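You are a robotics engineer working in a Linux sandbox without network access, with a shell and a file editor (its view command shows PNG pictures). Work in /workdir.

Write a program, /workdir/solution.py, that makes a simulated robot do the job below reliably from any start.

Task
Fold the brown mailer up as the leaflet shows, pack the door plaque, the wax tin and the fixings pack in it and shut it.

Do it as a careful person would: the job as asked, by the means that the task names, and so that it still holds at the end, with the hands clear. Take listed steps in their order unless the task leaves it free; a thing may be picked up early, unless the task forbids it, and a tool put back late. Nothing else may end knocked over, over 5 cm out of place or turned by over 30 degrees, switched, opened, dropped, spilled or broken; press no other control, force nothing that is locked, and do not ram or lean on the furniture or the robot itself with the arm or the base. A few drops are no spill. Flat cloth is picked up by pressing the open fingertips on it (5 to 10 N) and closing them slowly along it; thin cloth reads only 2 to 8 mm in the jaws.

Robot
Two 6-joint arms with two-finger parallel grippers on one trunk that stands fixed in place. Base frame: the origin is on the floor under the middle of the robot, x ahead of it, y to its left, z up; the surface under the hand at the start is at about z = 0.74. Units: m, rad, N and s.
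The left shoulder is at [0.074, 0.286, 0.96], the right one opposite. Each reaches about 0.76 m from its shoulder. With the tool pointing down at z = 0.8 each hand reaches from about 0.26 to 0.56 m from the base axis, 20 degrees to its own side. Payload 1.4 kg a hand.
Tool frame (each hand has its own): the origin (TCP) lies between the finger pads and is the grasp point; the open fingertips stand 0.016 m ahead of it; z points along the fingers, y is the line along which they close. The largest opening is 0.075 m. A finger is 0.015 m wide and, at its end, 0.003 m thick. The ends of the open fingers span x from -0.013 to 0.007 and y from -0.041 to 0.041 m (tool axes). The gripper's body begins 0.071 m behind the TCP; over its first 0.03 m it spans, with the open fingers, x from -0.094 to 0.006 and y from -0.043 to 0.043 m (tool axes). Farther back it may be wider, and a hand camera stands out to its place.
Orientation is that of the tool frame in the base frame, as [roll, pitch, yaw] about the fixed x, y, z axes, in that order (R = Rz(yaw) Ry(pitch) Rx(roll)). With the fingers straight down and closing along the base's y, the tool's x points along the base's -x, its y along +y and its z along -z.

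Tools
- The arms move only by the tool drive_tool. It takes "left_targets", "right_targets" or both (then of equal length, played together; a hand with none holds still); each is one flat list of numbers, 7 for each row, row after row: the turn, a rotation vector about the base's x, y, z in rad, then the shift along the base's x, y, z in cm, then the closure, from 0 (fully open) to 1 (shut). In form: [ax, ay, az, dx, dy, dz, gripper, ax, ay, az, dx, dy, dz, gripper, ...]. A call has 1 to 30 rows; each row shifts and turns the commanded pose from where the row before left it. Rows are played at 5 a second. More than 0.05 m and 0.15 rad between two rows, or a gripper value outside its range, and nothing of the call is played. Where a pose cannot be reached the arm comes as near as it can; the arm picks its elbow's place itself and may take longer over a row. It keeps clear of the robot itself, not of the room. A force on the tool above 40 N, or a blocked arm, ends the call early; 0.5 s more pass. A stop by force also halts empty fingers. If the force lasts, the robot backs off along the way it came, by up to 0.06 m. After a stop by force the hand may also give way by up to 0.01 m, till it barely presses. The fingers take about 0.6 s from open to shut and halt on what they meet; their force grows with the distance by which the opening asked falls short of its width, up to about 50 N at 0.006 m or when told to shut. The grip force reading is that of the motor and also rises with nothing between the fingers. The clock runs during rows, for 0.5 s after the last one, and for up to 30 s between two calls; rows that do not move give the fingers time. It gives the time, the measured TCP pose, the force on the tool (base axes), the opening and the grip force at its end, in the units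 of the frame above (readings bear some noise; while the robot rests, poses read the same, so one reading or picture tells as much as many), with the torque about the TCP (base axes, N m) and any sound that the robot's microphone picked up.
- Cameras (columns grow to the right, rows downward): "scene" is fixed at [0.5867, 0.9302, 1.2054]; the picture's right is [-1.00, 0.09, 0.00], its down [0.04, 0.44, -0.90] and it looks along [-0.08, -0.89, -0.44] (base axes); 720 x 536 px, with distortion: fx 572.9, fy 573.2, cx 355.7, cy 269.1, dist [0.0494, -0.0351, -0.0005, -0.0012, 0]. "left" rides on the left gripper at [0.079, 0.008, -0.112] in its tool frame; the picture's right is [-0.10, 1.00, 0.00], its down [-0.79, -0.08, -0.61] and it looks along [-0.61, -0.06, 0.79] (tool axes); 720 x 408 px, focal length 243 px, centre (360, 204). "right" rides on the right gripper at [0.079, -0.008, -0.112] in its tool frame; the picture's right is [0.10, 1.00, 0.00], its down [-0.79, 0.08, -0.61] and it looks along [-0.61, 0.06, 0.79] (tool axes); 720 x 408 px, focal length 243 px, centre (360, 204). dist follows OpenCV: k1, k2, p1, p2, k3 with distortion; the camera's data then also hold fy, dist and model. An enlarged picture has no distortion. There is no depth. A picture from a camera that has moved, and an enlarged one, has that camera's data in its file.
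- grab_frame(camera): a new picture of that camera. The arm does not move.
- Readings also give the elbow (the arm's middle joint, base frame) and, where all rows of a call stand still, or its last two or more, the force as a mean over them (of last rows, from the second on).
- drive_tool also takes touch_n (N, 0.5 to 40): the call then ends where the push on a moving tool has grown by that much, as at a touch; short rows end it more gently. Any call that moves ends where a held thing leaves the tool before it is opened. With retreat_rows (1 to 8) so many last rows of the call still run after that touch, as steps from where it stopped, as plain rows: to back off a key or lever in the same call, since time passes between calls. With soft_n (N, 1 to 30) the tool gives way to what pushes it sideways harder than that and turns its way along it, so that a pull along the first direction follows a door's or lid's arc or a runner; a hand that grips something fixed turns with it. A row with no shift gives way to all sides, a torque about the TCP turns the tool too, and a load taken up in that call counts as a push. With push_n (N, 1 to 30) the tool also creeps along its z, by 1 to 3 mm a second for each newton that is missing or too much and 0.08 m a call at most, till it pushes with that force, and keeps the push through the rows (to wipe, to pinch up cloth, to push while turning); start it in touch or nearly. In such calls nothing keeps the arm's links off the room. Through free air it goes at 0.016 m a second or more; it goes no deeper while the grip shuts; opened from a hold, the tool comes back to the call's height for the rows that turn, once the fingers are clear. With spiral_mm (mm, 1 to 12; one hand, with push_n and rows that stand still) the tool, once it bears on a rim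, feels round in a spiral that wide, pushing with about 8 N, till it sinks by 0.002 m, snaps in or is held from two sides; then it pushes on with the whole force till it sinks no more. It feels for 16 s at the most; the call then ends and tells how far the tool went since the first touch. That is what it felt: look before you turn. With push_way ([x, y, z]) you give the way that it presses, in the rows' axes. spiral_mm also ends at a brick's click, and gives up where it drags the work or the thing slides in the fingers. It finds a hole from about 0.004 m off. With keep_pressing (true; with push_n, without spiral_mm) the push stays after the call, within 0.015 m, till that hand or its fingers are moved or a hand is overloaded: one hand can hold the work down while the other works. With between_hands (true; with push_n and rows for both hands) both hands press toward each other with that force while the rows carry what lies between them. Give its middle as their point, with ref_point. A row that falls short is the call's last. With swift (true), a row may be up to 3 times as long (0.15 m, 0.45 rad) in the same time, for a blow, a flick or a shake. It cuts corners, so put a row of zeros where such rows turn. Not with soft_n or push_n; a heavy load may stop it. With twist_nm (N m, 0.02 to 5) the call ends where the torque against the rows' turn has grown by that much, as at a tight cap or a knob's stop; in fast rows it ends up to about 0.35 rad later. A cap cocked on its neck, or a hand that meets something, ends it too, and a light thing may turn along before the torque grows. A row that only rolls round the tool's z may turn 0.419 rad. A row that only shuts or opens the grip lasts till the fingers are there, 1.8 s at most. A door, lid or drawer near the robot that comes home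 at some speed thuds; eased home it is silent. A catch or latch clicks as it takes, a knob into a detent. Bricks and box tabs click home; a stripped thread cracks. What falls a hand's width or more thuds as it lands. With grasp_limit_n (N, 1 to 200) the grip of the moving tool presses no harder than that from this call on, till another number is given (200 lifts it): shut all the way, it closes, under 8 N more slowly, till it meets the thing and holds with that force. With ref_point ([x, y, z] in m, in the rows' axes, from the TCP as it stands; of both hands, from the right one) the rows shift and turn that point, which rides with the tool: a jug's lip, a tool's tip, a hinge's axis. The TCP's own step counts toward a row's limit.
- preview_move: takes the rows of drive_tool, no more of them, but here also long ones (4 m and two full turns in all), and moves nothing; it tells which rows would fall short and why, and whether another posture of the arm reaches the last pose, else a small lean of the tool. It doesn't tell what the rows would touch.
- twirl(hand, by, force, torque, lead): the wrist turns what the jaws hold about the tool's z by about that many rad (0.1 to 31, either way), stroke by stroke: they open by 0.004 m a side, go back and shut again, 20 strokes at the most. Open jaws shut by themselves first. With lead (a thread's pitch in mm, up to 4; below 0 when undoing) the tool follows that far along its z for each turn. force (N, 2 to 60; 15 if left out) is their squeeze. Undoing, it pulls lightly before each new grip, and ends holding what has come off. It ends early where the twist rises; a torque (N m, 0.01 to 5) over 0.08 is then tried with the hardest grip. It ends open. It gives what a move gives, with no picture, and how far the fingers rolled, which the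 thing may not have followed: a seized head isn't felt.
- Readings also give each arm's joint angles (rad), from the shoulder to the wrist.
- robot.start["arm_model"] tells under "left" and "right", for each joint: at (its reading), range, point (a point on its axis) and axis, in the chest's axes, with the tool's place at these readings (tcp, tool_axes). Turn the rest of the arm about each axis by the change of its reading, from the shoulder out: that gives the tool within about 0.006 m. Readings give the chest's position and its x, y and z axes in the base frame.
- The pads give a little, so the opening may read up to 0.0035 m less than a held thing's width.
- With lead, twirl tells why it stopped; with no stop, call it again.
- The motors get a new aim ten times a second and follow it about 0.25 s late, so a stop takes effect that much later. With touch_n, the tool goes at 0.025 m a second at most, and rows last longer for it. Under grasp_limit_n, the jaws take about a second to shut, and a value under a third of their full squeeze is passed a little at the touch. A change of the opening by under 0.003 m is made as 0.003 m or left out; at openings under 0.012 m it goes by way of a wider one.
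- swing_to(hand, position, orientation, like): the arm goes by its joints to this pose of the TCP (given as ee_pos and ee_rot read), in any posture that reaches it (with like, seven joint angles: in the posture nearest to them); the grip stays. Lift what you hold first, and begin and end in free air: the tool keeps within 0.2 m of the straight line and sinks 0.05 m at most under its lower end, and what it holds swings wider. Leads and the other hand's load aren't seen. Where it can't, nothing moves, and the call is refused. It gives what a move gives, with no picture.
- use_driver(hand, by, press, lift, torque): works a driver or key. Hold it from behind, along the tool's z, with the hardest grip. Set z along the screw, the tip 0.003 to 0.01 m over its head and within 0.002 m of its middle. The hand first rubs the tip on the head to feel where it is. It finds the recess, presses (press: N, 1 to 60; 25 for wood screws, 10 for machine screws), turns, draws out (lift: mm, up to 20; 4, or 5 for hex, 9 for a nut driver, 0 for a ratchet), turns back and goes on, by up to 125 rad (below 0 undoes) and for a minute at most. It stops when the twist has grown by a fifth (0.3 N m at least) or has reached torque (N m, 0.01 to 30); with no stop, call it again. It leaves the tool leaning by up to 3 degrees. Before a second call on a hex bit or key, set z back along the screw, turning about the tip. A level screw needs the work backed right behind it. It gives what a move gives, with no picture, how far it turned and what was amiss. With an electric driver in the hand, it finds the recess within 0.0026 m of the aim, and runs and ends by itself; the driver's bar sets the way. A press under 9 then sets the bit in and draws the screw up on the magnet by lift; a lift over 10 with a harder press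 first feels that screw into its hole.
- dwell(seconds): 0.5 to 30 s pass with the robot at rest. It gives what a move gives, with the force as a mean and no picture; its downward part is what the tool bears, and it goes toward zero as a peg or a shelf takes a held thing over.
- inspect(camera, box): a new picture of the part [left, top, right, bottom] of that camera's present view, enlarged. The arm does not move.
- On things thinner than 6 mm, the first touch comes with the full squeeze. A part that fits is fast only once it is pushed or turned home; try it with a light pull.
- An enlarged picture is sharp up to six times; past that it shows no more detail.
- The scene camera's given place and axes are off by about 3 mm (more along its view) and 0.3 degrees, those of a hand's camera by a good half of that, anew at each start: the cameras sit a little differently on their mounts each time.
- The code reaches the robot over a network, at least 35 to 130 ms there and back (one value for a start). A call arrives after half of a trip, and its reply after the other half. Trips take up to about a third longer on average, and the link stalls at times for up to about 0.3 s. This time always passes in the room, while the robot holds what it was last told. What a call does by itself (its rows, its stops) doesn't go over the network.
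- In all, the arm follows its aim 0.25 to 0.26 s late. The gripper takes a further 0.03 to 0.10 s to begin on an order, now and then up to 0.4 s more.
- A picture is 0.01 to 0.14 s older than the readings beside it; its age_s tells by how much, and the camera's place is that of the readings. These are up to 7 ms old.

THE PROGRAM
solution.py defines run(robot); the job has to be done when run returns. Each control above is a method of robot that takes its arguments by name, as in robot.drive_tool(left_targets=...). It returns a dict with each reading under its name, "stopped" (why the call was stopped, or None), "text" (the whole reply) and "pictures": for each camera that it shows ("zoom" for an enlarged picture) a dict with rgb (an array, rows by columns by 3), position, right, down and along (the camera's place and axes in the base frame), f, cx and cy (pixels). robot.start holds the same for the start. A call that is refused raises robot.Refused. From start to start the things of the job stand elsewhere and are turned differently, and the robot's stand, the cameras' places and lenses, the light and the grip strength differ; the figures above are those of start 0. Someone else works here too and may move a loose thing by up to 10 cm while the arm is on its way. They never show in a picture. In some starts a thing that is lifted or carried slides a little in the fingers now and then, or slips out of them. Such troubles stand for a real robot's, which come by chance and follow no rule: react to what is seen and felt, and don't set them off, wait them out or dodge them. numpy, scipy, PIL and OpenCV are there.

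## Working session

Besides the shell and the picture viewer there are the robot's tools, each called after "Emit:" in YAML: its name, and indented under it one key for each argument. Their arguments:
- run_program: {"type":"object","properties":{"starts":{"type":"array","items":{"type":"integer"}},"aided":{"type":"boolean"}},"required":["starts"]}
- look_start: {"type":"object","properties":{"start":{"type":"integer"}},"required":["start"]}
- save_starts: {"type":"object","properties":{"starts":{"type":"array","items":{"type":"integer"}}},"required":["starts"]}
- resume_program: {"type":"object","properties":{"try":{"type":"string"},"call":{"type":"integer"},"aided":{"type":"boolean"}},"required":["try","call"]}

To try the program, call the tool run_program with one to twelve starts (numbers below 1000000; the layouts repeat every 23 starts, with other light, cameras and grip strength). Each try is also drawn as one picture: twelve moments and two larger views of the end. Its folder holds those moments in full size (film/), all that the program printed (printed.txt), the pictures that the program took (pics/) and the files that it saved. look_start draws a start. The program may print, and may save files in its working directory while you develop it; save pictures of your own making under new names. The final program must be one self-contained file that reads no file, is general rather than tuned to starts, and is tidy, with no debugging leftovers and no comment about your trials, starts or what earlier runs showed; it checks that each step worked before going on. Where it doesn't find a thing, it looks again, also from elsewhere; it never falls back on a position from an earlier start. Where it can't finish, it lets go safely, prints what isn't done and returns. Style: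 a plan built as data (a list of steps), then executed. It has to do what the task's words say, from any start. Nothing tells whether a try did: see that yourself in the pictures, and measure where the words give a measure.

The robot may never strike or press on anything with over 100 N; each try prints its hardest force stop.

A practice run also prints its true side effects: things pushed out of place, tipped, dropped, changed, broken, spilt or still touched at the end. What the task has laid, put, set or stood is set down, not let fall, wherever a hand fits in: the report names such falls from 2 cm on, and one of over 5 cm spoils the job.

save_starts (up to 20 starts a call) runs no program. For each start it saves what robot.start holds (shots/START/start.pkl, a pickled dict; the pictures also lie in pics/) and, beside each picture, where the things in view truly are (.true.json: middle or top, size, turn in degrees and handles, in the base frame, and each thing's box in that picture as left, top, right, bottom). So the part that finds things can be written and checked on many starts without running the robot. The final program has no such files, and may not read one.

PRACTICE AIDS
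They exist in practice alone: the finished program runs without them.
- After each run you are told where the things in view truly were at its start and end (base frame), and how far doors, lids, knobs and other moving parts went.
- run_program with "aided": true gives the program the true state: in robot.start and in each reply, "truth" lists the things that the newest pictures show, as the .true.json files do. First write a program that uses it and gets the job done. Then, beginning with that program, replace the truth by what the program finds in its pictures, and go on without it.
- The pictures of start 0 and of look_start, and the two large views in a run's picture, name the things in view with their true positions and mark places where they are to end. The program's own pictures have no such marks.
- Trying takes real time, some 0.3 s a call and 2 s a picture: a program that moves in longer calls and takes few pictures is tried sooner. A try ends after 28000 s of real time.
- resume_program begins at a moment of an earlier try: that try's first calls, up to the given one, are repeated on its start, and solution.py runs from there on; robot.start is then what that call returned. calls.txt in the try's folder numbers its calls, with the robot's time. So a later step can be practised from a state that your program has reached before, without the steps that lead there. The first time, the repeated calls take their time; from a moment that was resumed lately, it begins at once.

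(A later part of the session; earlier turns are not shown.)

```bash
cd /workdir && cat dev/core.py
```

```text
import copy
import re
from collections import namedtuple
from contextlib import suppress
from types import SimpleNamespace

import cv2
import numpy as np
from scipy.linalg import block_diag
from scipy.spatial.distance import cdist
from scipy.spatial.transform import Rotation

HANDS = ("left", "right")
TABLE = 0.74
UP = np.array([0.0, 0.0, 1.0])
OPEN = 0.075
TIP = np.array([-0.002, 0.0, 0.016])
STIFFNESS = np.array([80.0, 80.0, 80.0, 10.0, 10.0, 10.0])
FRICTION = np.array([0.0045, 0.007, 0.007, 0.009, 0.012, 0.0105])
FRICTION_PER_NM = np.array([0.001, 0.0013, 0.0013, 0.008, 0.008, 0.008])
FLEX = np.array([0.0, 0.0005, 0.001, 0.007, 0.007, 0.0])
LEVERS = np.array([0.55, 0.55, 0.45, 0.27, 0.21, 0.1])
HAND_BALLS = ([(x, y, -92, 15) for x in (-80, -55, -30, -5) for y in (-28, 0, 28)] +
              [(-42, 0, -h, 30) for h in (125, 155, 190)] + [(x, 0, -139, 8) for x in (5, 25, 45, 65)] + [(90, 0, -139, 18)])
# Blocks that the arms keep clear of, each as its middle, axes and half sizes: the robot's stand and shoulders;
# the table, the side where the things lie and the side where the leaflet stands.
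ROBOT = [((0, 0, 0.83), np.eye(3), (0.172, 0.425, 0.043))] + [((0.074, y, 0.9), np.eye(3), (0.055, 0.055, 0.08)) for y in (0.286, -0.286)]
FURNITURE = [((0.4, 0, TABLE - 0.5), np.eye(3), (1, 1, 0.515)), ((0.42, -0.3, TABLE), np.eye(3), (0.22, 0.31, 0.033)),
             ((0.9, 0.3, 0.9), np.eye(3), (0.2, 0.4, 0.3)), ROBOT[0]]


class Trouble(Exception):
    """A step could not be done."""


def turn(vector):
    angle = np.sqrt(vector[0] ** 2 + vector[1] ** 2 + vector[2] ** 2)
    if angle < 1e-12:
        return np.eye(3)
    x, y, z = vector[0] / angle, vector[1] / angle, vector[2] / angle
    k = np.array([[0, -z, y], [z, 0, -x], [-y, x, 0]])
    return np.eye(3) + np.sin(angle) * k + (1 - np.cos(angle)) * k @ k


def turn_of(matrix):
    return Rotation.from_matrix(matrix).as_rotvec()


def unit(vector):
    vector = np.asarray(vector, float)
    return vector / np.linalg.norm(vector)


def cross(a, b):
    return np.stack([a[..., 1] * b[..., 2] - a[..., 2] * b[..., 1],
                     a[..., 2] * b[..., 0] - a[..., 0] * b[..., 2],
                     a[..., 0] * b[..., 1] - a[..., 1] * b[..., 0]], -1)


def frame(z, x):
    """Tool axes with the fingers along z and the camera's side toward x."""
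    z = unit(z)
    x = unit(np.asarray(x, float) - z * (z @ x))
    return np.column_stack([x, cross(z, x), z])


def grip_for(gap):
    return float(np.clip(1 - gap / OPEN, 0, 1))


def camera_of(picture):
    axes = np.column_stack([picture["right"], picture["down"], picture["along"]])
    return np.array(picture["position"], float), Rotation.from_matrix(axes).as_matrix()


class Arm:
    """One arm: its kinematics as read, the correction to where it truly is, and its command."""

    PRIOR = np.array([.01, .015, .015, .08, .06, .06] + [.01] * 3 + [.008] * 3 + [.0018] * 3 + [.003] * 3)

    def __init__(self, hand, start):
        self.hand = hand
        model, used = start["arm_model"][hand], [0, 1, 3, 4, 5, 6]
        chest, axes = np.array(start["chest position"]), np.array(start["chest axes"], float).T
        self.q0 = np.array(model["at"])[used]
        self.low, self.high = np.array(model["range"])[used].T
        self.points = np.array(model["point"])[used] @ axes.T + chest
        self.axes = np.array([unit(axes @ a) for a in np.array(model["axis"])[used]])
        self.skews = cross(np.eye(3), self.axes[:, None])
        self.p0 = axes @ model["tcp"] + chest
        self.r0 = Rotation.from_matrix(axes @ np.array(model["tool_axes"]).T).as_matrix()
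        self.error = np.zeros(18)
        self.read(start)
        self.command = (self.read_p, self.read_r)
        self.aim, self.lean, self.force = self.q.copy(), np.zeros(6), np.zeros(6)
        self.trim = np.zeros(6)
        self.grip, self.busy, self.load = 0.0, None, []
        place, axes = camera_of(start["pictures"][hand])
        self.mount = (self.read_r.T @ (place - self.read_p), self.read_r.T @ axes)

    def read(self, reply):
        self.read_p = np.array(reply[self.hand + "_ee_pos"])
        self.read_r = Rotation.from_euler("xyz", reply[self.hand + "_ee_rot"]).as_matrix()
        self.q = np.array(reply[self.hand + "_joint angles"])[[0, 1, 3, 4, 5, 6]]
        self.gap = reply[self.hand + "_finger_gap"]
        self.felt = np.array(reply[self.hand + "_force"])

    def chain(self, q):
        """TCP, tool axes, and each joint's point and axis, as the motors tell them; q may be a stack."""
        angle = (q - self.q0)[..., None, None]
        turns = np.eye(3) + np.sin(angle) * self.skews + (1 - np.cos(angle)) * (self.skews @ self.skews)
        r, t = np.eye(3), np.zeros(3)
        points, axes = np.zeros((2, *q.shape, 3))
        for i in range(6):
            axes[..., i, :], points[..., i, :] = r @ self.axes[i], r @ self.points[i] + t
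            r = r @ turns[..., i, :, :]
            t = points[..., i, :] - r @ self.points[i]
        return r @ self.p0 + t, r @ self.r0, points, axes

    def balls(self, q, gap, as_read=False):
        """Centres and radii of balls that wrap the hand and the arm, for a stack of joint readings."""
        error = self.error * (not as_read)
        p, r, points, axes = self.chain(q + error[:6])
        hand = np.array([(x, side * (gap * 500 + min(h / 6, 12)), -h, min(3 + h / 5, 9)) for side in (-1, 1)
                         for h in (3, 12, 25, 40, 55, 70) for x in np.linspace(0, 1 - h * 0.85 - (h > 60) * 22, 1 + h // 14)] + HAND_BALLS + self.load) / 1000
        wrist = p + r @ (TIP + [-0.042, 0, -0.183])
        back = cross(axes[:, 4], axes[:, 3])
        knuckle = wrist + back * np.sign((back * (points[:, 3] - wrist)).sum(1))[:, None] * 0.07
        links = [(wrist + axes[:, 4] * 0.066, knuckle, 3), (knuckle, points[:, 2] + UP * 0.03, 7), (points[:, 2], points[:, 1], 5)]
        centres = [p[:, None] + (hand[:, :3] + TIP) @ r.transpose(0, 2, 1)]
        centres += [np.linspace(a, b, count, axis=1) for a, b, count in links]
        return np.hstack(centres) + error[6:9], np.r_[hand[:, 3], np.full(15, 0.037)]

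    def weight(self, q):
        """The torque that the arm's own weight puts on each joint."""
        p, r, points, axes = self.chain(q)
        centres = np.array([points[1], (points[1] + points[2]) / 2, (points[2] + points[3]) / 2,
                            points[4], points[4], p + r @ [-0.04, 0, -0.12]])
        masses = np.array([0, 1.2, 1.0, 0.45, 0, 1.0])
        levers = np.cumsum((masses[:, None] * centres)[::-1], 0)[::-1]
        levers -= np.cumsum(masses[::-1])[::-1, None] * points
        return (cross(levers, -9.8 * UP) * axes).sum(1)

    def pose(self, q=None, error=None, sag=None):
        """Where the fingertips truly are and how they lie, with the joints' points and axes."""
        q = self.q if q is None else q
        error = self.error if error is None else error
        sag = FLEX * self.weight(q) if sag is None else sag
        p, r, points, axes = self.chain(q + error[:6] + sag)
        tilt, foot = turn(error[9:12]), self.points[0]
        tip = foot + error[6:9] + tilt @ (p + r @ TIP - foot)
        return tip, tilt @ r, foot + error[6:9] + (points - foot) @ tilt.T, axes @ tilt.T

    def camera(self, q=None, error=None, sag=None):
        error = self.error if error is None else error
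        tip, r = self.pose(q, error, sag)[:2]
        return tip + r @ (self.mount[0] + error[12:15] - TIP), r @ turn(error[15:18]) @ self.mount[1]

    def solve(self, tip, r, q, rounds=25):
        """Joint readings that put the fingertips at this pose, and by how much they miss it."""
        scale = np.array([1, 1, 1, 0.1, 0.1, 0.1])
        low, high = self.low + 0.04, self.high - 0.04
        q = np.clip(q, low, high)
        for _ in range(rounds):
            at, axes_now, points, axes = self.pose(q)
            miss = np.r_[tip - at, turn_of(r @ axes_now.T)] * scale
            if miss @ miss < 1e-8:
                break
            jac = np.vstack([cross(axes, at - points).T, axes.T]) * scale[:, None]
            pull = jac.T @ miss
            jac[:, ((q <= low) & (pull < 0)) | ((q >= high) & (pull > 0))] = 0
            step = np.linalg.solve(jac.T @ jac + 2e-5 * np.eye(6), jac.T @ miss)
            q = np.clip(q + step * min(1, 0.4 / (np.abs(step).max() + 1e-9)), low, high)
            if np.abs(step).max() < 2e-4:
                break
        return q, float(np.linalg.norm(miss))

    def reach(self, tip, r):
        """Like solve, but from the arm's usual posture, whatever it is in now."""
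        way = tip - self.points[0]
        swing = np.arctan2(way[1], way[0]) * self.axes[0][2]
        best = None
        for roll in (0.0, 1.5, -1.5):
            found = self.solve(tip, r, np.array([swing, 0.5, 1.6, 0.7, 1.57, roll]), 40)
            best = found if best is None or found[1] < best[1] else best
            if best[1] < 1e-3:
                break
        return best

    def band(self, q, push=0.0):
        return FRICTION + FRICTION_PER_NM * np.abs(push - self.weight(q))

    def order(self, q, force):
        """The pose to command so that the joints come to q against their friction and push with force."""
        moved = q - self.aim
        self.lean = np.clip(self.lean + moved / 0.003, -1, 1)
        self.aim, self.force = q, force
        tip, _, points, axes = self.pose(q)
        push = cross(axes, tip - points) @ force[:3] + axes @ force[3:]
        aim = q + self.lean * self.band(q, push) + push / STIFFNESS + self.trim
        self.sent = np.clip(aim, self.low + 0.005, self.high - 0.005)
        return self.chain(self.sent)[:2]

    def rest(self):
        """Take the place where the arm has stopped as its aim."""
        self.aim, self.force, self.lean, self.trim = self.q.copy(), np.zeros(6), np.zeros(6), np.zeros(6)
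        self.grip = 1.0 if self.grip == 1 else grip_for(self.gap)

    def at_ease(self, tip, r):
        """Joint readings for this pose if it lies well within reach, else None."""
        q, miss = self.reach(tip, r)
        return q if miss < 0.001 and np.minimum(q - self.low, self.high - q).min() > 0.12 and 0.55 < q[2] < 2.45 else None


class Way:
    """A waypoint of the fingertips; what is left out stays as it was."""

    def __init__(self, tip=None, axes=None, grip=None, force=None, step=0.012):
        self.tip, self.axes, self.grip, self.force, self.step = tip, axes, grip, force, step


class Body:
    """Both arms, moved along paths of their fingertips."""

    def __init__(self, robot):
        self.robot = robot
        self.arms = {hand: Arm(hand, robot.start) for hand in HANDS}
        self.obstacles, self.heard, self.random = [], "", np.random.default_rng(0)

    def take(self, reply):
        for arm in self.arms.values():
            arm.read(reply)
        self.reply = reply
        self.heard += str(reply.get("heard", ""))

    def wait(self, seconds):
        self.take(self.robot.dwell(seconds=seconds))

    def play(self, tracks, **options):
        """Drive the hands through their lists of (joints, grip, force), side by side."""
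        arms, orders = [self.arms[hand] for hand in tracks], []
        for i in range(max(len(track) for track in tracks.values())):
            steps = [track[min(i, len(track) - 1)] for track in tracks.values()]
            orders.append([(*arm.order(q, force), float(grip)) for arm, (q, grip, force) in zip(arms, steps)])
        for _ in range(len(orders) + 6):
            rows, begun, last = [], [], [arm.command for arm in arms]
            for k, order in enumerate(orders):
                moves = np.array([np.r_[turn_of(r @ was[1].T), (p - was[0]) * 100] for (p, r, _), was in zip(order, last)])
                parts = int(max(np.linalg.norm(moves[:, :3], axis=1).max() / 0.148, np.linalg.norm(moves[:, 3:], axis=1).max() / 4.9)) + 1
                if rows and len(rows) + parts > 30:
                    break
                rows, begun, last = rows + [np.c_[moves / parts, [grip for _, _, grip in order]]] * parts, begun + [k] * parts, order
            targets = {hand + "_targets": np.array(rows)[:, i].ravel().tolist() for i, hand in enumerate(tracks)}
            self.take(self.robot.drive_tool(**targets, **options))
            stop, done = self.reply["stopped"], begun[-1] + 1
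            for arm, (p, r, arm.grip) in zip(arms, last):
                arm.command = (arm.read_p, arm.read_r) if stop else (p, r)
            if stop and "left the tool" in stop and not any(arm.load for arm in arms):
                done = begun[int(re.search(r"\d+", stop).group()) - 1]
            elif stop or "out of reach" in self.reply["text"]:
                for arm in arms:
                    arm.rest()
                raise Trouble(stop or "a pose was out of reach")
            orders = orders[done:]
            if not orders:
                record(self, tracks)
                return
        raise Trouble("the move keeps being stopped")

    def trace(self, hand, ways, counts=None):
        """Joint targets along straight lines between waypoints."""
        arm = self.arms[hand]
        q, grip, force = arm.aim, arm.grip, arm.force
        tip, r = arm.pose(q)[:2]
        legs = []
        for k, way in enumerate(ways):
            to_tip = tip if way.tip is None else np.asarray(way.tip, float)
            to_r = r if way.axes is None else way.axes
            to_grip = grip if way.grip is None else way.grip
            to_force = force if way.force is None else np.r_[way.force, 0, 0, 0][:6]
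            spin = turn_of(to_r @ r.T)
            count = max(1, int(np.ceil(max(np.linalg.norm(to_tip - tip) / way.step, abs(to_grip - grip) / 0.34,
                                           np.linalg.norm(spin) / min(0.12, 9 * way.step)) - 1e-3)))
            count = max(count, counts[k]) if counts else count
            leg = []
            for t in np.arange(1, count + 1) / count:
                q, miss = arm.solve(tip + (to_tip - tip) * t, turn(spin * t) @ r, q)
                self.worst = max(getattr(self, "worst", 0), miss)
                leg.append((q, grip + (to_grip - grip) * t, force + (to_force - force) * t))
            legs.append(leg)
            tip, r, grip, force = to_tip, to_r, to_grip, to_force
        return legs

    def move(self, squeeze=None, **paths):
        """Move one hand or both along waypoints; both reach their k-th waypoint together."""
        counts = None
        if len(paths) > 1:
            longest = max(len(ways) for ways in paths.values())
            paths = {hand: list(ways) + [Way()] * (longest - len(ways)) for hand, ways in paths.items()}
            counts = np.max([[len(leg) for leg in self.trace(*item)] for item in paths.items()], 0).tolist()
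        self.play({hand: sum(self.trace(hand, ways, counts), []) for hand, ways in paths.items()},
                  **({"grasp_limit_n": squeeze} if squeeze else {}))

    def clearance(self, hand, q, gap):
        """How near the arm comes to the other arm, to each block and to itself, for a stack of joint readings.

        The robot judges nearness to itself by its readings, so that is reckoned without the corrections."""
        arm, other = self.arms[hand], self.arms[HANDS[hand == "left"]]
        (true, radii), read = arm.balls(q, gap), arm.balls(q, gap, True)[0]
        places, sizes = other.balls(other.aim[None], other.gap)
        near = [((cdist(true.reshape(-1, 3), places[0]) - sizes).min(1).reshape(len(q), -1) - radii).min(1)]
        for centres, blocks in ((true, FURNITURE + self.obstacles), (read, ROBOT)):
            for middle, axes, half in blocks:
                out = np.abs((centres[:, :-2] - middle) @ axes) - half
                near.append((np.linalg.norm(np.maximum(out, 0), axis=2) + np.minimum(out.max(2), 0) - radii[:-2]).min(1))
        apart = np.linalg.norm(read[:, :-15, None] - read[:, None, -5:], axis=3).min(2)
        return np.column_stack(near + [(apart - radii[:-15]).min(1) - 0.06])

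    def route(self, hand, goal, gap):
        """Joint targets through free air to goal, found by growing a tree from either end."""
        arm, random = self.arms[hand], self.random
        ends = np.array([arm.aim, goal])
        low, high = arm.low + 0.15, arm.high - 0.15
        low[2], high[2] = 0.9, 2.3
        room = self.clearance(hand, ends, gap) - 0.004

        def line(a, b):
            return np.linspace(a, b, int(np.abs(b - a) @ LEVERS / 0.015) + 2)[1:]

        def free(q, margin):
            need = np.minimum(margin, (room + 0.08 * (np.abs(q[:, None] - ends) @ LEVERS)[..., None]).min(1))
            return np.cumprod((self.clearance(hand, q, gap) >= need).all(1)).sum()

        def grow(tree, toward, margin):
            path = min(tree, key=lambda path: np.abs(path[-1] - toward) @ LEVERS)
            steps = line(path[-1], toward)
            count = free(steps, margin)
            if count:
                tree.append(path + [steps[count - 1]])
            return count == len(steps)

        trees = [[ends[0]]], [[ends[1]]]
        for attempt in range(900):
            margin, side = np.interp(attempt, [150, 700], [0.025, 0.008]), attempt % 2
            if attempt:
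                centre = ends[side] + (ends[1 - side] - ends[side]) * random.uniform() ** 2
                stray = random.normal(size=6) * [1, 1.3, 1.3, 1.5, 1, 1.2] * random.uniform(0.1, 0.55)
                grow(trees[side], np.clip(centre + stray, low, high), margin)
            if grow(trees[1 - side], trees[side][-1][-1], margin):
                break
        else:
            raise Trouble(f"the {hand} hand finds no free way")
        corners = trees[0][-1] + trees[1][-1][-2::-1]
        path = np.vstack([corners[0]] + [line(a, b) for a, b in zip(corners, corners[1:])])
        for _ in range(80 if attempt else 0):
            i, k = np.sort(random.choice(len(path), 2, replace=False))
            cut = line(path[i], path[k])
            if len(cut) < k - i and free(cut, margin) == len(cut):
                path = np.vstack([path[:i + 1], cut, path[k + 1:]])
        pace = np.clip(self.clearance(hand, path, gap)[1:].min(1), 0.012, 0.04)
        balls = arm.balls(path, gap)[0]
        rows = np.r_[0, np.cumsum(np.linalg.norm(np.diff(balls, axis=0), axis=2).max(1) / pace + 1e-6)]
        times = np.linspace(0, rows[-1], int(rows[-1]) + 2)[1:]
        return np.column_stack([np.interp(times, rows, joint) for joint in path.T])

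    def fly(self, hand, goal, grip=1):
        arm = self.arms[hand]
        path = self.route(hand, goal, arm.gap if arm.load else OPEN * (1 - min(grip, arm.grip)))
        self.play({hand: [(q, grip if k >= len(path) // 2 else min(grip, arm.grip), np.zeros(6)) for k, q in enumerate(path)]})
        self.sync(hand)

    def sync(self, hand):
        """Rows only add to the command, so it is set outright now and then."""
        arm = self.arms[hand]
        arm.command = arm.order(arm.aim, arm.force)
        self.take(self.robot.swing_to(hand=hand, position=arm.command[0].tolist(), like=np.insert(arm.sent, 2, 0).tolist(),
                                      orientation=Rotation.from_matrix(arm.command[1]).as_euler("xyz").tolist()))
        record(self, {hand: []})

    def settle(self, *hands, within=0.001):
        """Nudge the joints that friction has left short of their aim."""
        self.take(self.robot.dwell(seconds=0.5))
        for _ in range(3):
            tracks = {}
            for hand in hands:
                arm = self.arms[hand]
                if np.linalg.norm(arm.pose()[0] - arm.pose(arm.aim)[0]) > within:
                    short = arm.aim - arm.q
                    far = np.abs(short) > np.array([0.0015, 0.0015, 0.0015, 0.003, 0.003, 0.006])
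                    same = np.sign(short) == np.sign(arm.lean)
                    arm.trim = np.clip(arm.trim + np.where(far & same, short, 0), -0.03, 0.03)
                    arm.lean = np.where(far, np.sign(short), arm.lean)
                    tracks[hand] = [(arm.aim, arm.grip, arm.force)] * 2
            if not tracks:
                break
            self.play(tracks)
        for hand in hands:
            self.arms[hand].trim = np.zeros(6)
```

```bash
cd /workdir && cat dev/model.py dev/job.py dev/plan.py dev/aid.py dev/x.py dev/e12.py
```

```text
# The blank in millimetres: u along its length, v toward the lid, w up from the middle of the card.
# Each panel has its parent, the direction in which it leaves its crease, the crease's place and its outline.
def mirrored(half):
    return half + [(-u, v) for u, v in reversed(half) if u]


PANELS = {
    "base": (None, None, 0, mirrored([(108.4, -66.4), (108.4, 66.4)])),
    "front": ("base", (0, -1), 66.4, mirrored([(0, -128.5), (6, -130.3), (10, -134.5), (11, -139.5),
                                               (104.9, -139.5), (104.9, -66.4)])),
    "back": ("base", (0, 1), 66.4, mirrored([(104.9, 66.4), (104.9, 139.5)])),
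    "lid": ("back", (0, 1), 139.5, mirrored([(97, 139.5), (97, 269)])),
    "tuck": ("lid", (0, 1), 269, mirrored([(92.5, 269), (92.5, 316), (90, 326), (83, 333), (73, 336)])),
}
EAR = [(104.9, 69.5), (163, 69.5), (167.5, 74), (167.5, 122), (142, 135), (104.9, 137.5)]
WING = [(97, 141), (110, 144), (120, 149), (131, 158), (140, 168), (151, 181), (161.5, 197), (161.5, 240), (97, 263)]
INNER = [(188.2, -64), (259.5, -61), (259.5, -47), (263, -45), (263, -26), (259.5, -24),
         (259.5, 24), (263, 26), (263, 45), (259.5, 47), (259.5, 61), (188.2, 64)]
SIDES = {"right": 1, "left": -1}
for side, sign in SIDES.items():
    for name, parent, crease, outline in (
            ("front ear", "front", 104.9, [(u, -v) for u, v in reversed(EAR)]),
            ("back ear", "back", 104.9, EAR),
            ("wing", "lid", 97, WING),
            ("outer", "base", 108.4, [(108.4, -68), (181.3, -68), (181.3, 68), (108.4, 68)]),
            ("top", side + " outer", 181.3, [(181.3, -64), (188.2, -64), (188.2, 64), (181.3, 64)]),
            ("inner", side + " top", 188.2, INNER)):
        PANELS[f"{side} {name}"] = (parent, (sign, 0), crease, [(sign * u, v) for u, v in outline[::sign]])
HALF_CARD = 1.5
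BOARD, THICK = TABLE + 0.017, 0.016
# Length and width (m), the place along the mailer (mm), the hand's sideways lean there, and the score that counts as seen.
Thing = namedtuple("Thing", "length width place lean plain")
THINGS = {"door plaque": Thing(0.100, 0.050, -57, 12, 0.42), "wax tin": Thing(0.050, 0.050, 4, 4, 0.5),
          "fixings pack": Thing(0.065, 0.042, 62, -8, 0.57)}


class Mailer:
    """The mailer's place on the table and the angles of its creases, in degrees."""

    def __init__(self, centre, yaw, angles=None):
        self.centre, self.yaw = np.array([centre[0], centre[1], TABLE + HALF_CARD / 1000]), yaw
        self.angles = dict.fromkeys(PANELS, 0.0) if angles is None else angles
        self.axes = turn(UP * np.radians(yaw))
        self.frames = {}

    def bent(self, changes):
        return Mailer(self.centre, self.yaw, {**self.angles, **changes})

    def tipped(self, pivot, spin):
        """The mailer turned as a whole about a point of its base."""
        copy, pivot = self.bent({}), self.at(pivot)
        copy.axes, copy.centre = turn(spin) @ self.axes, pivot + turn(spin) @ (self.centre - pivot)
        return copy

    def frame(self, panel):
        """The turn and shift that take a point of the flat blank to where it is on this panel."""
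        if panel not in self.frames:
            parent, way, crease, _ = PANELS[panel]
            r, t = self.axes, self.centre
            if parent:
                r, t = self.frame(parent)
                fold = turn(np.array([way[1], -way[0], 0]) * np.radians(self.angles[panel]))
                pivot = np.array([way[0], way[1], 0]) * crease / 1000
                r, t = r @ fold, t + r @ (pivot - fold @ pivot)
            self.frames[panel] = r, t
        return self.frames[panel]

    def at(self, point, panel="base"):
        r, t = self.frame(panel)
        return np.asarray(point, float) @ r.T / 1000 + t

    def along(self, way, panel="base"):
        return self.frame(panel)[0] @ np.asarray(way, float)

    def tool(self, heading, dip, roll, panel="base"):
        """Fingers that point along heading (from u toward v) and dip, rolled from having the camera beneath them."""
        heading, dip, roll = np.radians([heading, dip, roll])
        level = np.array([np.cos(heading), np.sin(heading), 0])
        z, x = level * np.cos(dip) - UP * np.sin(dip), -level * np.sin(dip) - UP * np.cos(dip)
        return self.frame(panel)[0] @ turn(z * roll) @ frame(z, x)

    def corners(self):
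        return np.vstack([self.at([[u, v, 0] for u, v in outline], panel) for panel, (_, _, _, outline) in PANELS.items()])

    def slabs(self):
        """Each panel as a thin block: its middle, axes and half sizes."""
        blocks = []
        for panel, (_, _, _, outline) in PANELS.items():
            low, high = np.min(outline, 0), np.max(outline, 0)
            blocks.append((self.at([*(low + high) / 2, 0], panel), self.frame(panel)[0], np.r_[(high - low) / 2, HALF_CARD] / 1000))
        return blocks


HOME = {"left": np.array([0.30, 0.50, 0.97]), "right": np.array([0.32, -0.24, 0.97])}
ASIDE = {"left": HOME["left"], "right": np.array([0.2, -0.6, 0.97])}
WORLD = Mailer((0, 0), 0)
# Poses from which a hand looks at the blank: offset from its middle (m), then heading, dip and roll.
SURVEY = {"left": [(-0.15, 0.17, 0.21, -15, 60, 0), (0.12, 0.14, 0.11, -55, 40, -50), (0.0, 0.02, 0.11, 55, 45, 175),
                   (-0.17, 0.09, 0.14, -110, 60, 165), (-0.13, -0.16, 0.10, -160, 60, 165), (0.03, -0.05, 0.12, 55, 35, -10),
                   (-0.04, -0.04, 0.14, -20, 65, 80), (-0.04, 0.04, 0.14, -20, 65, -80)],
          "right": [(-0.03, -0.26, 0.12, 90, 30, 0), (0.07, -0.12, 0.24, 50, 50, -95), (0.11, -0.20, 0.10, 65, 30, -65),
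                    (-0.01, -0.28, 0.13, -40, 30, -55), (-0.10, -0.17, 0.10, 130, 50, 155), (-0.17, -0.04, 0.16, 75, 30, 85)]}
# Fingertip places and attitudes from which a hand looks over the mailer, and over the things.
OVER_MAILER = {"left": [(0.27, 0.40, 0.98, -30, 65, 0), (0.27, 0.27, 1.0, -20, 75, 0)],
               "right": [(0.28, 0.0, 0.98, 60, 65, 0), (0.28, 0.1, 1.0, 50, 65, 0)]}
OVER_THINGS = [(0.5, -0.17, 1.02, 80, 50, 160), (0.38, -0.22, 1.02, -40, 70, -160), (0.35, -0.02, 0.97, -30, 65, 180), (0.24, 0.0, 1.02, 90, 65, 125)]


class Hands:
    """What the steps share: the mailer as last seen, looking, and the ways of holding it."""

    def __init__(self, robot):
        self.body = Body(robot)
        self.eyes = Eyes(self.body)
        self.mailer, self.attempt, self.front_hold = None, 0, {}
        self.known = dict.fromkeys(NAMES, 0.0)
        self.places, self.packed = {}, set()

    def fly(self, hand, tip, axes, grip=1):
        body, arm, other = self.body, self.body.arms[hand], HANDS[hand == "left"]
        if not arm.load:
            self.release(hand)
        body.obstacles = self.mailer.slabs() if self.mailer else []
        body.obstacles += [(centre, np.eye(3), np.array([0.05, 0.05, THICK / 2])) for centre, _ in self.places.values()]
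        goal, miss = arm.reach(tip, axes)
        body.worst = max(getattr(body, "worst", 0), miss)
        if body.clearance(hand, goal[None], OPEN * (1 - grip))[0, 0] < 0.02 and not body.arms[other].busy and tip is not HOME[hand]:
            self.home(other)
        body.fly(hand, goal, grip)

    def home(self, *hands, places=HOME):
        for hand in hands:
            arm = self.body.arms[hand]
            out = unit((places[hand] - arm.points[0]) * [1, 1, 0])
            if np.linalg.norm(arm.pose()[0] - places[hand]) > 0.02:
                self.fly(hand, places[hand], frame(0.2 * out - UP, -out))

    def look(self, changes=None, extra=None):
        """Fit the mailer to new pictures; changes are the angles that the last move should have left."""
        changes, before = changes or {}, self.mailer.bent(self.known)
        for name in changes:
            self.known.pop(name, None)
        guess = before.bent(changes)
        doubts = {name: 0.7 if name in self.known else 8 if name in changes else 2.5 if name in ("lid", "tuck") else 5 for name in NAMES}
        doubts.update(place=0.008, yaw=2.5)
        worked = [name for name in changes if abs(changes[name] - before.angles[name]) > 6]
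        for attempt in range(3):
            views = [self.eyes.view("scene", np.vstack([guess.corners(), before.corners()]))]
            for hand, arm in self.body.arms.items():
                place, axes = arm.camera()
                if (hand == extra or self.eyes.count(hand) >= 4) and unit(guess.at([0, 30, 40]) - place) @ axes[:, 2] > 0.45:
                    views.append(self.eyes.view(hand))
            guesses = [guess]
            if len(self.known) == len(NAMES):
                guesses.append(find_blank(views[:1] if extra else views))
            if worked:
                guesses += [before, before.bent({name: (changes[name] + before.angles[name]) / 2 for name in changes})]
            fit = best_fit(guesses, views, doubts, worked, self.body.random)
            self.saw(fit, guess, views, worked)
            free = [hand for hand, arm in self.body.arms.items() if not arm.busy and self.eyes.count(hand) >= 4]
            if fit.clear(worked) or attempt == 2 or not free:
                break
            hand = free[attempt % len(free)]
            self.fly(hand, np.array(OVER_MAILER[hand][attempt][:3]), WORLD.tool(*OVER_MAILER[hand][attempt][3:]))
        if fit.overall < 0.4:
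            raise Trouble("the mailer is not as expected")
        self.mailer = fit.m
        if fit.clear([]):
            self.eyes.learn(fit)

    def easy(self, hand, tip, roll=0.0):
        """Tool axes that the arm takes at this place without strain: upright near by, leaning farther out."""
        out = (tip - self.body.arms[hand].points[0]) * [1, 1, 0]
        slant = np.interp(np.linalg.norm(out), [0.17, 0.27, 0.40, 0.48, 0.58, 0.66], [-0.25, 0, 0, 0.25, 0.6, 0.95])
        return frame(unit(out) * np.sin(slant) - UP * np.cos(slant), -out - UP * 0.1) @ turn(UP * roll)

    def pin(self, hand, point, axes, force, away, above=0.02):
        """Pin the card to the table; away is how the hand is to leave it (m, in the mailer's axes)."""
        body, arm, tip = self.body, self.body.arms[hand], self.mailer.at([*point, HALF_CARD])
        if arm.busy != ("pin", point, away):
            self.fly(hand, tip + UP * above, axes)
            body.settle(hand, within=0.002)
            arm.busy = ("pin", point, away)
            body.move(**{hand: [Way(tip + UP * 0.001, step=0.007), Way(force=-UP * force / 3), Way(force=-UP * force)]})
            self.note("hold", hand)

    def back_off(self, hand, away):
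        arm = self.body.arms[hand]
        self.body.move(**{hand: [Way(force=np.zeros(3)), Way(arm.pose(arm.aim)[0] + self.mailer.along(away))]})

    def on_front(self, hand, m, height=121, lift=0.0, press=0.0):
        """The holding hand's waypoint on the front wall."""
        u, slant = self.front_hold[hand]
        upright = turn(m.along([np.radians(90 - m.angles["front"]), 0, 0]))
        tip = m.at([u, -height, 0], "front") + UP * lift + m.along([0, 0.133 - np.sqrt(0.133 ** 2 - lift ** 2), 0])
        return Way(tip, upright @ m.tool(90 - 90 * np.sign(slant), abs(slant), 0), force=-UP * press, step=0.014)

    def hold_front(self, hand, u, slant):
        """Take the front wall by its top and stand it upright."""
        body, arm = self.body, self.body.arms[hand]
        if arm.busy == ("front", u, slant) and arm.gap > 0.0012:
            return
        self.release(hand)
        self.home(HANDS[hand == "left"])
        self.look()
        m, self.front_hold = self.mailer, {hand: (u, slant)}
        first = self.on_front(hand, m, 165)
        self.fly(hand, first.tip, first.axes, 0.5)
        body.move(**{hand: [self.on_front(hand, m)]})
        body.settle(hand, within=0.003)
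        arm.busy = ("front", u, slant)
        body.move(**{hand: [Way(grip=1)]}, squeeze=40)
        self.mailer = m.bent({"front": max(87, m.angles["front"])})
        body.move(**{hand: [self.on_front(hand, self.mailer)]})
        self.note("grasp", hand)
        if not 0.0012 < arm.gap < 0.006:
            raise Trouble("the front wall is not in the hand")

    def astride(self, side, u, w, grip=None, force=0, dip=90, v=10, lean=35):
        m, sign = self.mailer, SIDES[side]
        axes = turn(m.along([np.radians(lean), 0, 0])) @ m.tool(90 + 90 * sign, dip, sign * 90)
        return Way(m.at([sign * u, v, w]), axes, grip, -UP * force, step=0.009)

    def hold_side(self, side):
        """Pinch a finished side wall."""
        if self.body.arms[side].busy != ("side",):
            first = self.astride(side, 105, 100, v=-40)
            self.fly(side, first.tip, first.axes, grip_for(0.04))
            self.body.arms[side].busy = ("side",)
            self.body.move(**{side: [self.astride(side, 105, 25), Way(grip=1), Way()]}, squeeze=40)

    def release(self, *hands):
        for hand in hands:
            arm = self.body.arms[hand]
            busy, arm.busy = arm.busy or (None,), None
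            if busy[0] == "pin":
                self.back_off(hand, busy[2])
            elif busy[0] == "front":
                self.body.move(**{hand: [self.on_front(hand, self.mailer), Way(grip=0.5), Way(), self.on_front(hand, self.mailer, 170)]})
                if self.known.get("left inner") == 0:
                    self.mailer = self.mailer.bent({"front": 78})
            elif busy[0] == "side":
                self.body.move(**{hand: [Way(grip=grip_for(0.04)), Way(), self.astride(hand, 105, 100, v=-40)]})

    def withdraw(self):
        """After trouble: stop pushing, let go of the card, and take both hands clear."""
        body = self.body
        for hand, arm in body.arms.items():
            arm.rest()
            if arm.load and arm.gap < 0.03:
                arm.load, arm.busy = [], None
            with suppress(Trouble, body.robot.Refused):
                body.sync(hand)
        for hand, arm in body.arms.items():
            tip, axes = arm.pose()[:2]
            body.obstacles = self.mailer.slabs() if self.mailer else []
            if not arm.load and (arm.busy or body.clearance(hand, arm.q[None], arm.gap)[0, 1:-4].min() < 0.03):
                grip, arm.busy = grip_for(arm.gap + 0.025) if 0.0012 < arm.gap < 0.02 else arm.grip, None
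                with suppress(Trouble, body.robot.Refused):
                    body.move(**{hand: [Way(grip=grip), Way(), Way(tip - axes[:, 2] * 0.07 + UP * 0.015)]})
                    body.sync(hand)
        for hand in HANDS + HANDS:
            with suppress(Trouble, body.robot.Refused):
                self.home(hand)


def folded(panel, low, high=180):
    return lambda job: low <= job.mailer.angles[panel] <= high


def lies_at(x, y, yaw, within=0.013):
    return lambda job: np.linalg.norm(job.mailer.centre[:2] - (x, y)) < within and abs(job.mailer.yaw - yaw) < 4


def packed(name):
    return lambda job: name in job.packed


def lid_off_table(job):
    return job.mailer.at([0, 305, 0], "tuck")[2] > TABLE + 0.017


# A step is repeated till its test passes; without a test, till it meets no trouble.
Step = namedtuple("Step", "name action arguments test tries", defaults=((), None, 3))
FLAT_PLACE, EAR_PLACE, FAR_PLACE = (0.415, 0.195, -23), (0.39, 0.315, -88), (0.39, 0.35, -87)
BOX_PLACE, SHUT_PLACE = (0.392, 0.175, -90), (0.378, 0.14, -97)
BY_LEFT, BY_RIGHT, BY_LEFT_LOW = ("left", -45, 77), ("right", 45, -68), ("left", -55, 48)
PLAN = [
    Step("find the blank", Job.find_mailer),
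    Step("measure the left arm", Job.survey, ("left",)),
    Step("lay the blank out", Job.lay_out, FLAT_PLACE, lies_at(*FLAT_PLACE)),
    Step("measure the right arm", Job.survey, ("right",)),
    Step("bend the lid off the table", Job.raise_lid, (), lid_off_table, 6),
    Step("raise the back wall", Job.stand_back, (), folded("back", 32)),
    Step("fold the back wall up", Job.fold_back, (), folded("back", 80)),
    Step("crease the front wall", Job.crease_front, ((0.425, 0.23),), folded("front", 12)),
    Step("fold the front wall up", Job.fold_front, (), folded("front", 66)),
    Step("turn the mailer", Job.slide, (("left", -70, 77), [(0.39, 0.31, -40), EAR_PLACE], (0, 0.05, 0.03)), lies_at(*EAR_PLACE)),
    Step("fold the left back ear in", Job.fold_ear, ("left", "back", (20, 45, 230), (22, 50, 215), 138), folded("left back ear", 76)),
    Step("fold the left front ear in", Job.fold_ear, ("left", "front", (28, 25, -65), (14, 35, -85), 127), folded("left front ear", 76)),
    Step("fold the right back ear in", Job.fold_ear, ("right", "back", (181, 30, -66), (166, 37, -52), 143), folded("right back ear", 76)),
    Step("fold the right front ear in", Job.fold_ear, ("right", "front", (180, 29, -50), (195, 28, -58), 142), folded("right front ear", 76)),
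    Step("make room on the right", Job.slide, (BY_LEFT, [FAR_PLACE]), lies_at(*FAR_PLACE)),
    Step("raise the right side wall", Job.raise_side, ("right", BY_LEFT), folded("right outer", 28)),
    Step("bring the mailer to the middle", Job.slide, (BY_LEFT, [BOX_PLACE], (0, 0.15, 0.04)), lies_at(*BOX_PLACE)),
    Step("raise the left side wall", Job.raise_side, ("left", BY_RIGHT), folded("left outer", 28)),
    Step("draw the back wall upright", Job.right_back, (BY_RIGHT,), folded("back", 83)),
    Step("roll the left inner wall down", Job.roll_side, ("left", BY_RIGHT), None, 2),
    Step("roll the right inner wall down", Job.roll_side, ("right",), None, 2),
    *[Step(f"pack the {name}", Job.pack, (name,), packed(name), 5) for name in THINGS],
    Step("set the box straight", Job.slide, (BY_RIGHT, [(0.39, 0.145, -88)]), lies_at(0.39, 0.145, -88)),
    Step("fold the left wing", Job.fold_wing, ("left", BY_RIGHT), folded("left wing", 78), 4),
    Step("fold the right wing", Job.fold_wing, ("right", BY_LEFT_LOW), folded("right wing", 78), 4),
    Step("fold the tuck", Job.crease_tuck, (BY_LEFT_LOW,), folded("tuck", 45)),
    Step("turn the box", Job.slide, (BY_LEFT_LOW, [SHUT_PLACE], (0, 0, 0.005)), lies_at(*SHUT_PLACE)),
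    Step("shut the lid", Job.shut_lid, (), folded("lid", 86), 4),
    Step("take the hands clear", Job.home, HANDS),
]


def carry_out(job, step):
    for job.attempt in range(step.tries):
        log("==", step.name, job.attempt or "")
        try:
            step.action(job, *step.arguments)
            if not step.test:
                return True
        except (Trouble, job.body.robot.Refused) as trouble:
            print(f"Trouble while trying to {step.name}: {trouble}")
            log("TROUBLE", trouble)
            job.withdraw()
            with suppress(Trouble, job.body.robot.Refused):
                if job.mailer:
                    job.look()
        if step.test and step.test(job):
            return True
    return False


def execute(job, steps):
    for k, step in enumerate(steps):
        if not carry_out(job, step):
            with suppress(Trouble, job.body.robot.Refused):
                job.put_back()
            job.withdraw()
            print("Not done: " + "; ".join(later.name for later in steps[k:]))
            log("GAVE UP", step.name)
            return
        job.passed(step)
    print("The mailer is folded, packed and shut.")
import pickle, time, os, sys, glob
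LOG=open('log.txt','w')
def log(*a): print(*[np.round(x,1) if isinstance(x,np.ndarray) else x for x in a],file=LOG,flush=True)
np.set_printoptions(suppress=True,linewidth=200)
def I(v): return str(np.round(v).astype(int).tolist()).replace(' ','')
def record(*a): pass
class Spy:
    def __init__(s,robot): s.r=robot; s.start=robot.start; s.Refused=robot.Refused; s.T={}; s.n=0; s.k=0; s.pics={}; s.note(robot.start)
    def note(s,r):
        s.fresh=set()
        for t in r.get('truth',[]): s.T[t['name'].replace('brown mailer ','')]=t; s.fresh.add(t['name'].replace('brown mailer ',''))
    def __getattr__(s,name):
        def f(**kw):
            s.n+=1
            try: r=getattr(s.r,name)(**kw)
            except s.Refused as e: log(f'   !#{s.n} REFUSED',name,str(e)[:200]); raise
            s.note(r)
            if name in('drive_tool','swing_to','dwell'):
                txt=' '.join(l for l in r['text'].split('\n') if not l.startswith(('left_','right_','chest','clock')) and 'joints allow' not in l)
                if txt: log(f'   !#{s.n}',txt[:210])
            return r
        return f
def freeze(o):
    if type(o).__module__=='<run_path>' and hasattr(o,'__dict__'): return ('@',type(o).__name__,{k:freeze(v) for k,v in o.__dict__.items() if k not in('robot',) and not(type(o).__name__=='Eyes' and k=='body')})
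    if type(o) is dict: return {k:freeze(v) for k,v in o.items() if k not in('pictures','truth')}
    if type(o) is list: return [freeze(v) for v in o]
    return o
def thaw(o):
    if type(o) is tuple and len(o)==3 and type(o[0]) is str and o[0]=='@':
        c=globals()[o[1]]; x=c.__new__(c); x.__dict__.update({k:thaw(v) for k,v in o[2].items()}); return x
    if type(o) is dict: return {k:thaw(v) for k,v in o.items()}
    if type(o) is list: return [thaw(v) for v in o]
    return o
SHORT={'front wall':'front','back wall':'back','lid':'lid'}
def pname(n):
    for p in PANELS:
        if p!='base' and all(w in n.split() for w in p.split()) and len(n.split())<=len(p.split())+1 and (p not in('front','back','lid') or n in SHORT): return p
def truth(j):
    s=j.body.robot
    if 'brown mailer' not in s.T: return j.mailer
    t=s.T['brown mailer']; ang=dict.fromkeys(PANELS,0.)
    for n in s.T:
        if 'now' in s.T[n] and pname(n): ang[pname(n)]=s.T[n]['now']
    yaw=t['yaw']
    if {'right outer wall','left outer wall'}<=s.fresh:
        d=np.array(s.T['right outer wall']['pivot'])-s.T['left outer wall']['pivot']; yaw=np.degrees(np.arctan2(d[1],d[0]))
    return Mailer(t['centre'],yaw,ang)
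def abbr(p): return ''.join(w[0] for w in p.split()).upper() if ' ' in p else p
def _note(j,tag,*hands):
    b=j.body; s=b.robot; m=truth(j); B=m.axes; out=[f"#{s.n} t{b.reply['clock']:.0f} {tag}"]; fr={pname(n) for n in s.fresh} if s.T else set(PANELS)
    for h in hands:
        a=b.arms[h]; p=a.pose()[0]
        out+=[h[0].upper()+I(B.T@(p-m.centre)*1000),'e'+I(B.T@(p-a.pose(a.aim)[0])*1000),'F'+I(B.T@a.felt)]+([f"gap{a.gap*1000:.1f}/{b.reply[h+'_grasp_force']:.0f}N"] if a.gap>.001 else [])
    t=s.T.get('brown mailer',{'tilt':0})
    log(*out,'|',' '.join(f"{abbr(p)}={v:.0f}" for p,v in m.angles.items() if abs(v)>.7 and p in fr and not abs(v-j.known.get(p,999))<2.5),f"| {m.centre[0]*1000:.0f},{m.centre[1]*1000:.0f},{m.yaw:.1f}",f"tilt{t['tilt']}" if t['tilt'] else '',f'MISS {b.worst*1000:.0f}' if getattr(b,'worst',0)>.004 else ''); b.worst=0
    if tag in('over','down','grasp','free') and any(x.load for x in b.arms.values()) or tag=='free' and j.packed and j.known.get('left wing')==0:
        for n in THINGS:
            if n in s.T and (n in j.packed or any(x.load and x.busy[1]==n for x in b.arms.values())): t=s.T[n]; log('     ',n,'' if n in s.fresh else '?',I(B.T@(np.array(t['centre'])-m.centre)*1000),round(t['yaw']-m.yaw),'tilt',t['tilt'])
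def jpg(rgb): return cv2.imencode('.jpg',rgb,[1,95,cv2.IMWRITE_JPEG_SAMPLING_FACTOR,cv2.IMWRITE_JPEG_SAMPLING_FACTOR_444])[1]
_vi=View.__init__
def _view(v,picture,*a): _vi(v,picture,*a); v.raw=(dict(f=picture['f'],cx=picture['cx'],cy=picture['cy'],jpg=jpg(picture['rgb'])),*a)
View.__init__=_view
def _saw(j,fit,guess,views,worked):
    s=j.body.robot; m=truth(j) or fit.m; e=fit.m; fr={pname(n) for n in s.fresh}
    log(f"   see#{s.n} {fit.overall:.2f}",' '.join(f'{v.name[0]}{a:.0f}/{t:.0f}' for v,(a,t) in zip(views,fit.sight)),' '.join(f"{abbr(p)}={e.angles[p]:.0f}~{fit.support[p]:.2f}" for p in worked),'err',I((e.centre-m.centre)[:2]*1000),f'{e.yaw-m.yaw:.1f}',' '.join(f"{abbr(p)}{e.angles[p]-a:+.0f}" for p,a in m.angles.items() if abs(e.angles[p]-a)>3 and p in fr and p not in j.known))
    T=lambda m:(m.centre,m.yaw,m.angles)
    pickle.dump(dict(views=[(v.name,v.raw,v.doubt,v.loaded,v.q) for v in views],m=T(m),fit=T(e),guess=T(guess),known=j.known,worked=worked),open(f'look{s.n:04d}.pkl','wb'))
def _found(j,name,score,c,heading):
    s=j.body.robot; t=s.T.get(name); log(f'   thing#{s.n}',name,f'{score:.2f}',I(c*1000),*(['err',I((c-t['centre'])*1000),round((np.degrees(heading)-t['yaw']+90)%180-90)] if t else []))
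    v=sys._getframe(1).f_locals['view']; pickle.dump(dict(raw=v.raw,T=s.T,name=name),open(f'find{s.n:04d}.pkl','wb'))
def _passed(j,step):
    s=j.body.robot; j.next=[p.name for p in PLAN].index(step.name)+1; pickle.dump((freeze(j),s.T,s.n),open(f'state{s.n}.pkl','wb')); log('SAVED',s.n)
    if 'measure' in step.name: log('cal',I(j.eyes.error*1000))
Hands.note=_note; Hands.saw=_saw; Hands.found=_found; Hands.passed=_passed
def resume(robot):
    for f in sorted(glob.glob('/workdir/runs/*/state*.pkl'),reverse=True)[:2500]:
        try: d,T,n=pickle.load(open(f,'rb')); r=d[2]['body'][2]['reply']
        except Exception: continue
        if abs(r['clock']-robot.start['clock'])<6 and np.allclose(r['left_ee_pos']+r['right_ee_pos'],robot.start['left_ee_pos']+robot.start['right_ee_pos'],atol=.003) and 'eyes' in d[2]:
            j=thaw(d); s=j.body.robot=Spy(robot); s.T={**T,**s.T}; s.n=n; j.eyes.body=j.body; log('FROM',f[14:]); return j
    log('NOT FOUND',robot.start['clock'])
def begin(robot):
    if robot.start['clock']>1: return resume(robot)
    j=Job(Spy(robot)); j.body.reply=robot.start; j.next=0; return j
def zoom(j,name,P=(0,0,60),size=.42):
    s=j.body.robot; c=j.eyes.scene; d=j.mailer.at(P)-c['position']; z=d@c['along']; x=d@c['right']/z*c['f']+c['cx']; y=d@c['down']/z*c['f']+c['cy']; w=size/z*c['f']/2
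    p=s.inspect(camera='scene',box=[int(max(0,x-w)),int(max(0,y-w*.75)),int(min(720,x+w)),int(min(536,y+w*.75))])['pictures']['zoom']
    s.k+=1; im=p['rgb'][:,:,::-1].copy(); cv2.putText(im,f'{s.n} {name}',(5,25),0,.8,(0,0,255),2); cv2.imwrite(f'z{s.k:02d}.jpg',im)
def run(robot):
    j=begin(robot); execute(j,PLAN[j.next:])
_bs=Job.back_stop
def bs(j):
    _bs(j)
    if j.attempt==0 and j.sab:
        m=j.mailer; j.mailer=Mailer(m.at([0,-j.sab,0]),m.yaw,m.angles); log('SABOTAGE',j.sab)
Job.back_stop=bs
def run(robot):
    j=begin(robot); j.sab=[0,10,16][int(round(j.body.robot.T['brown mailer']['yaw']))%3]; execute(j,PLAN[j.next:])
```

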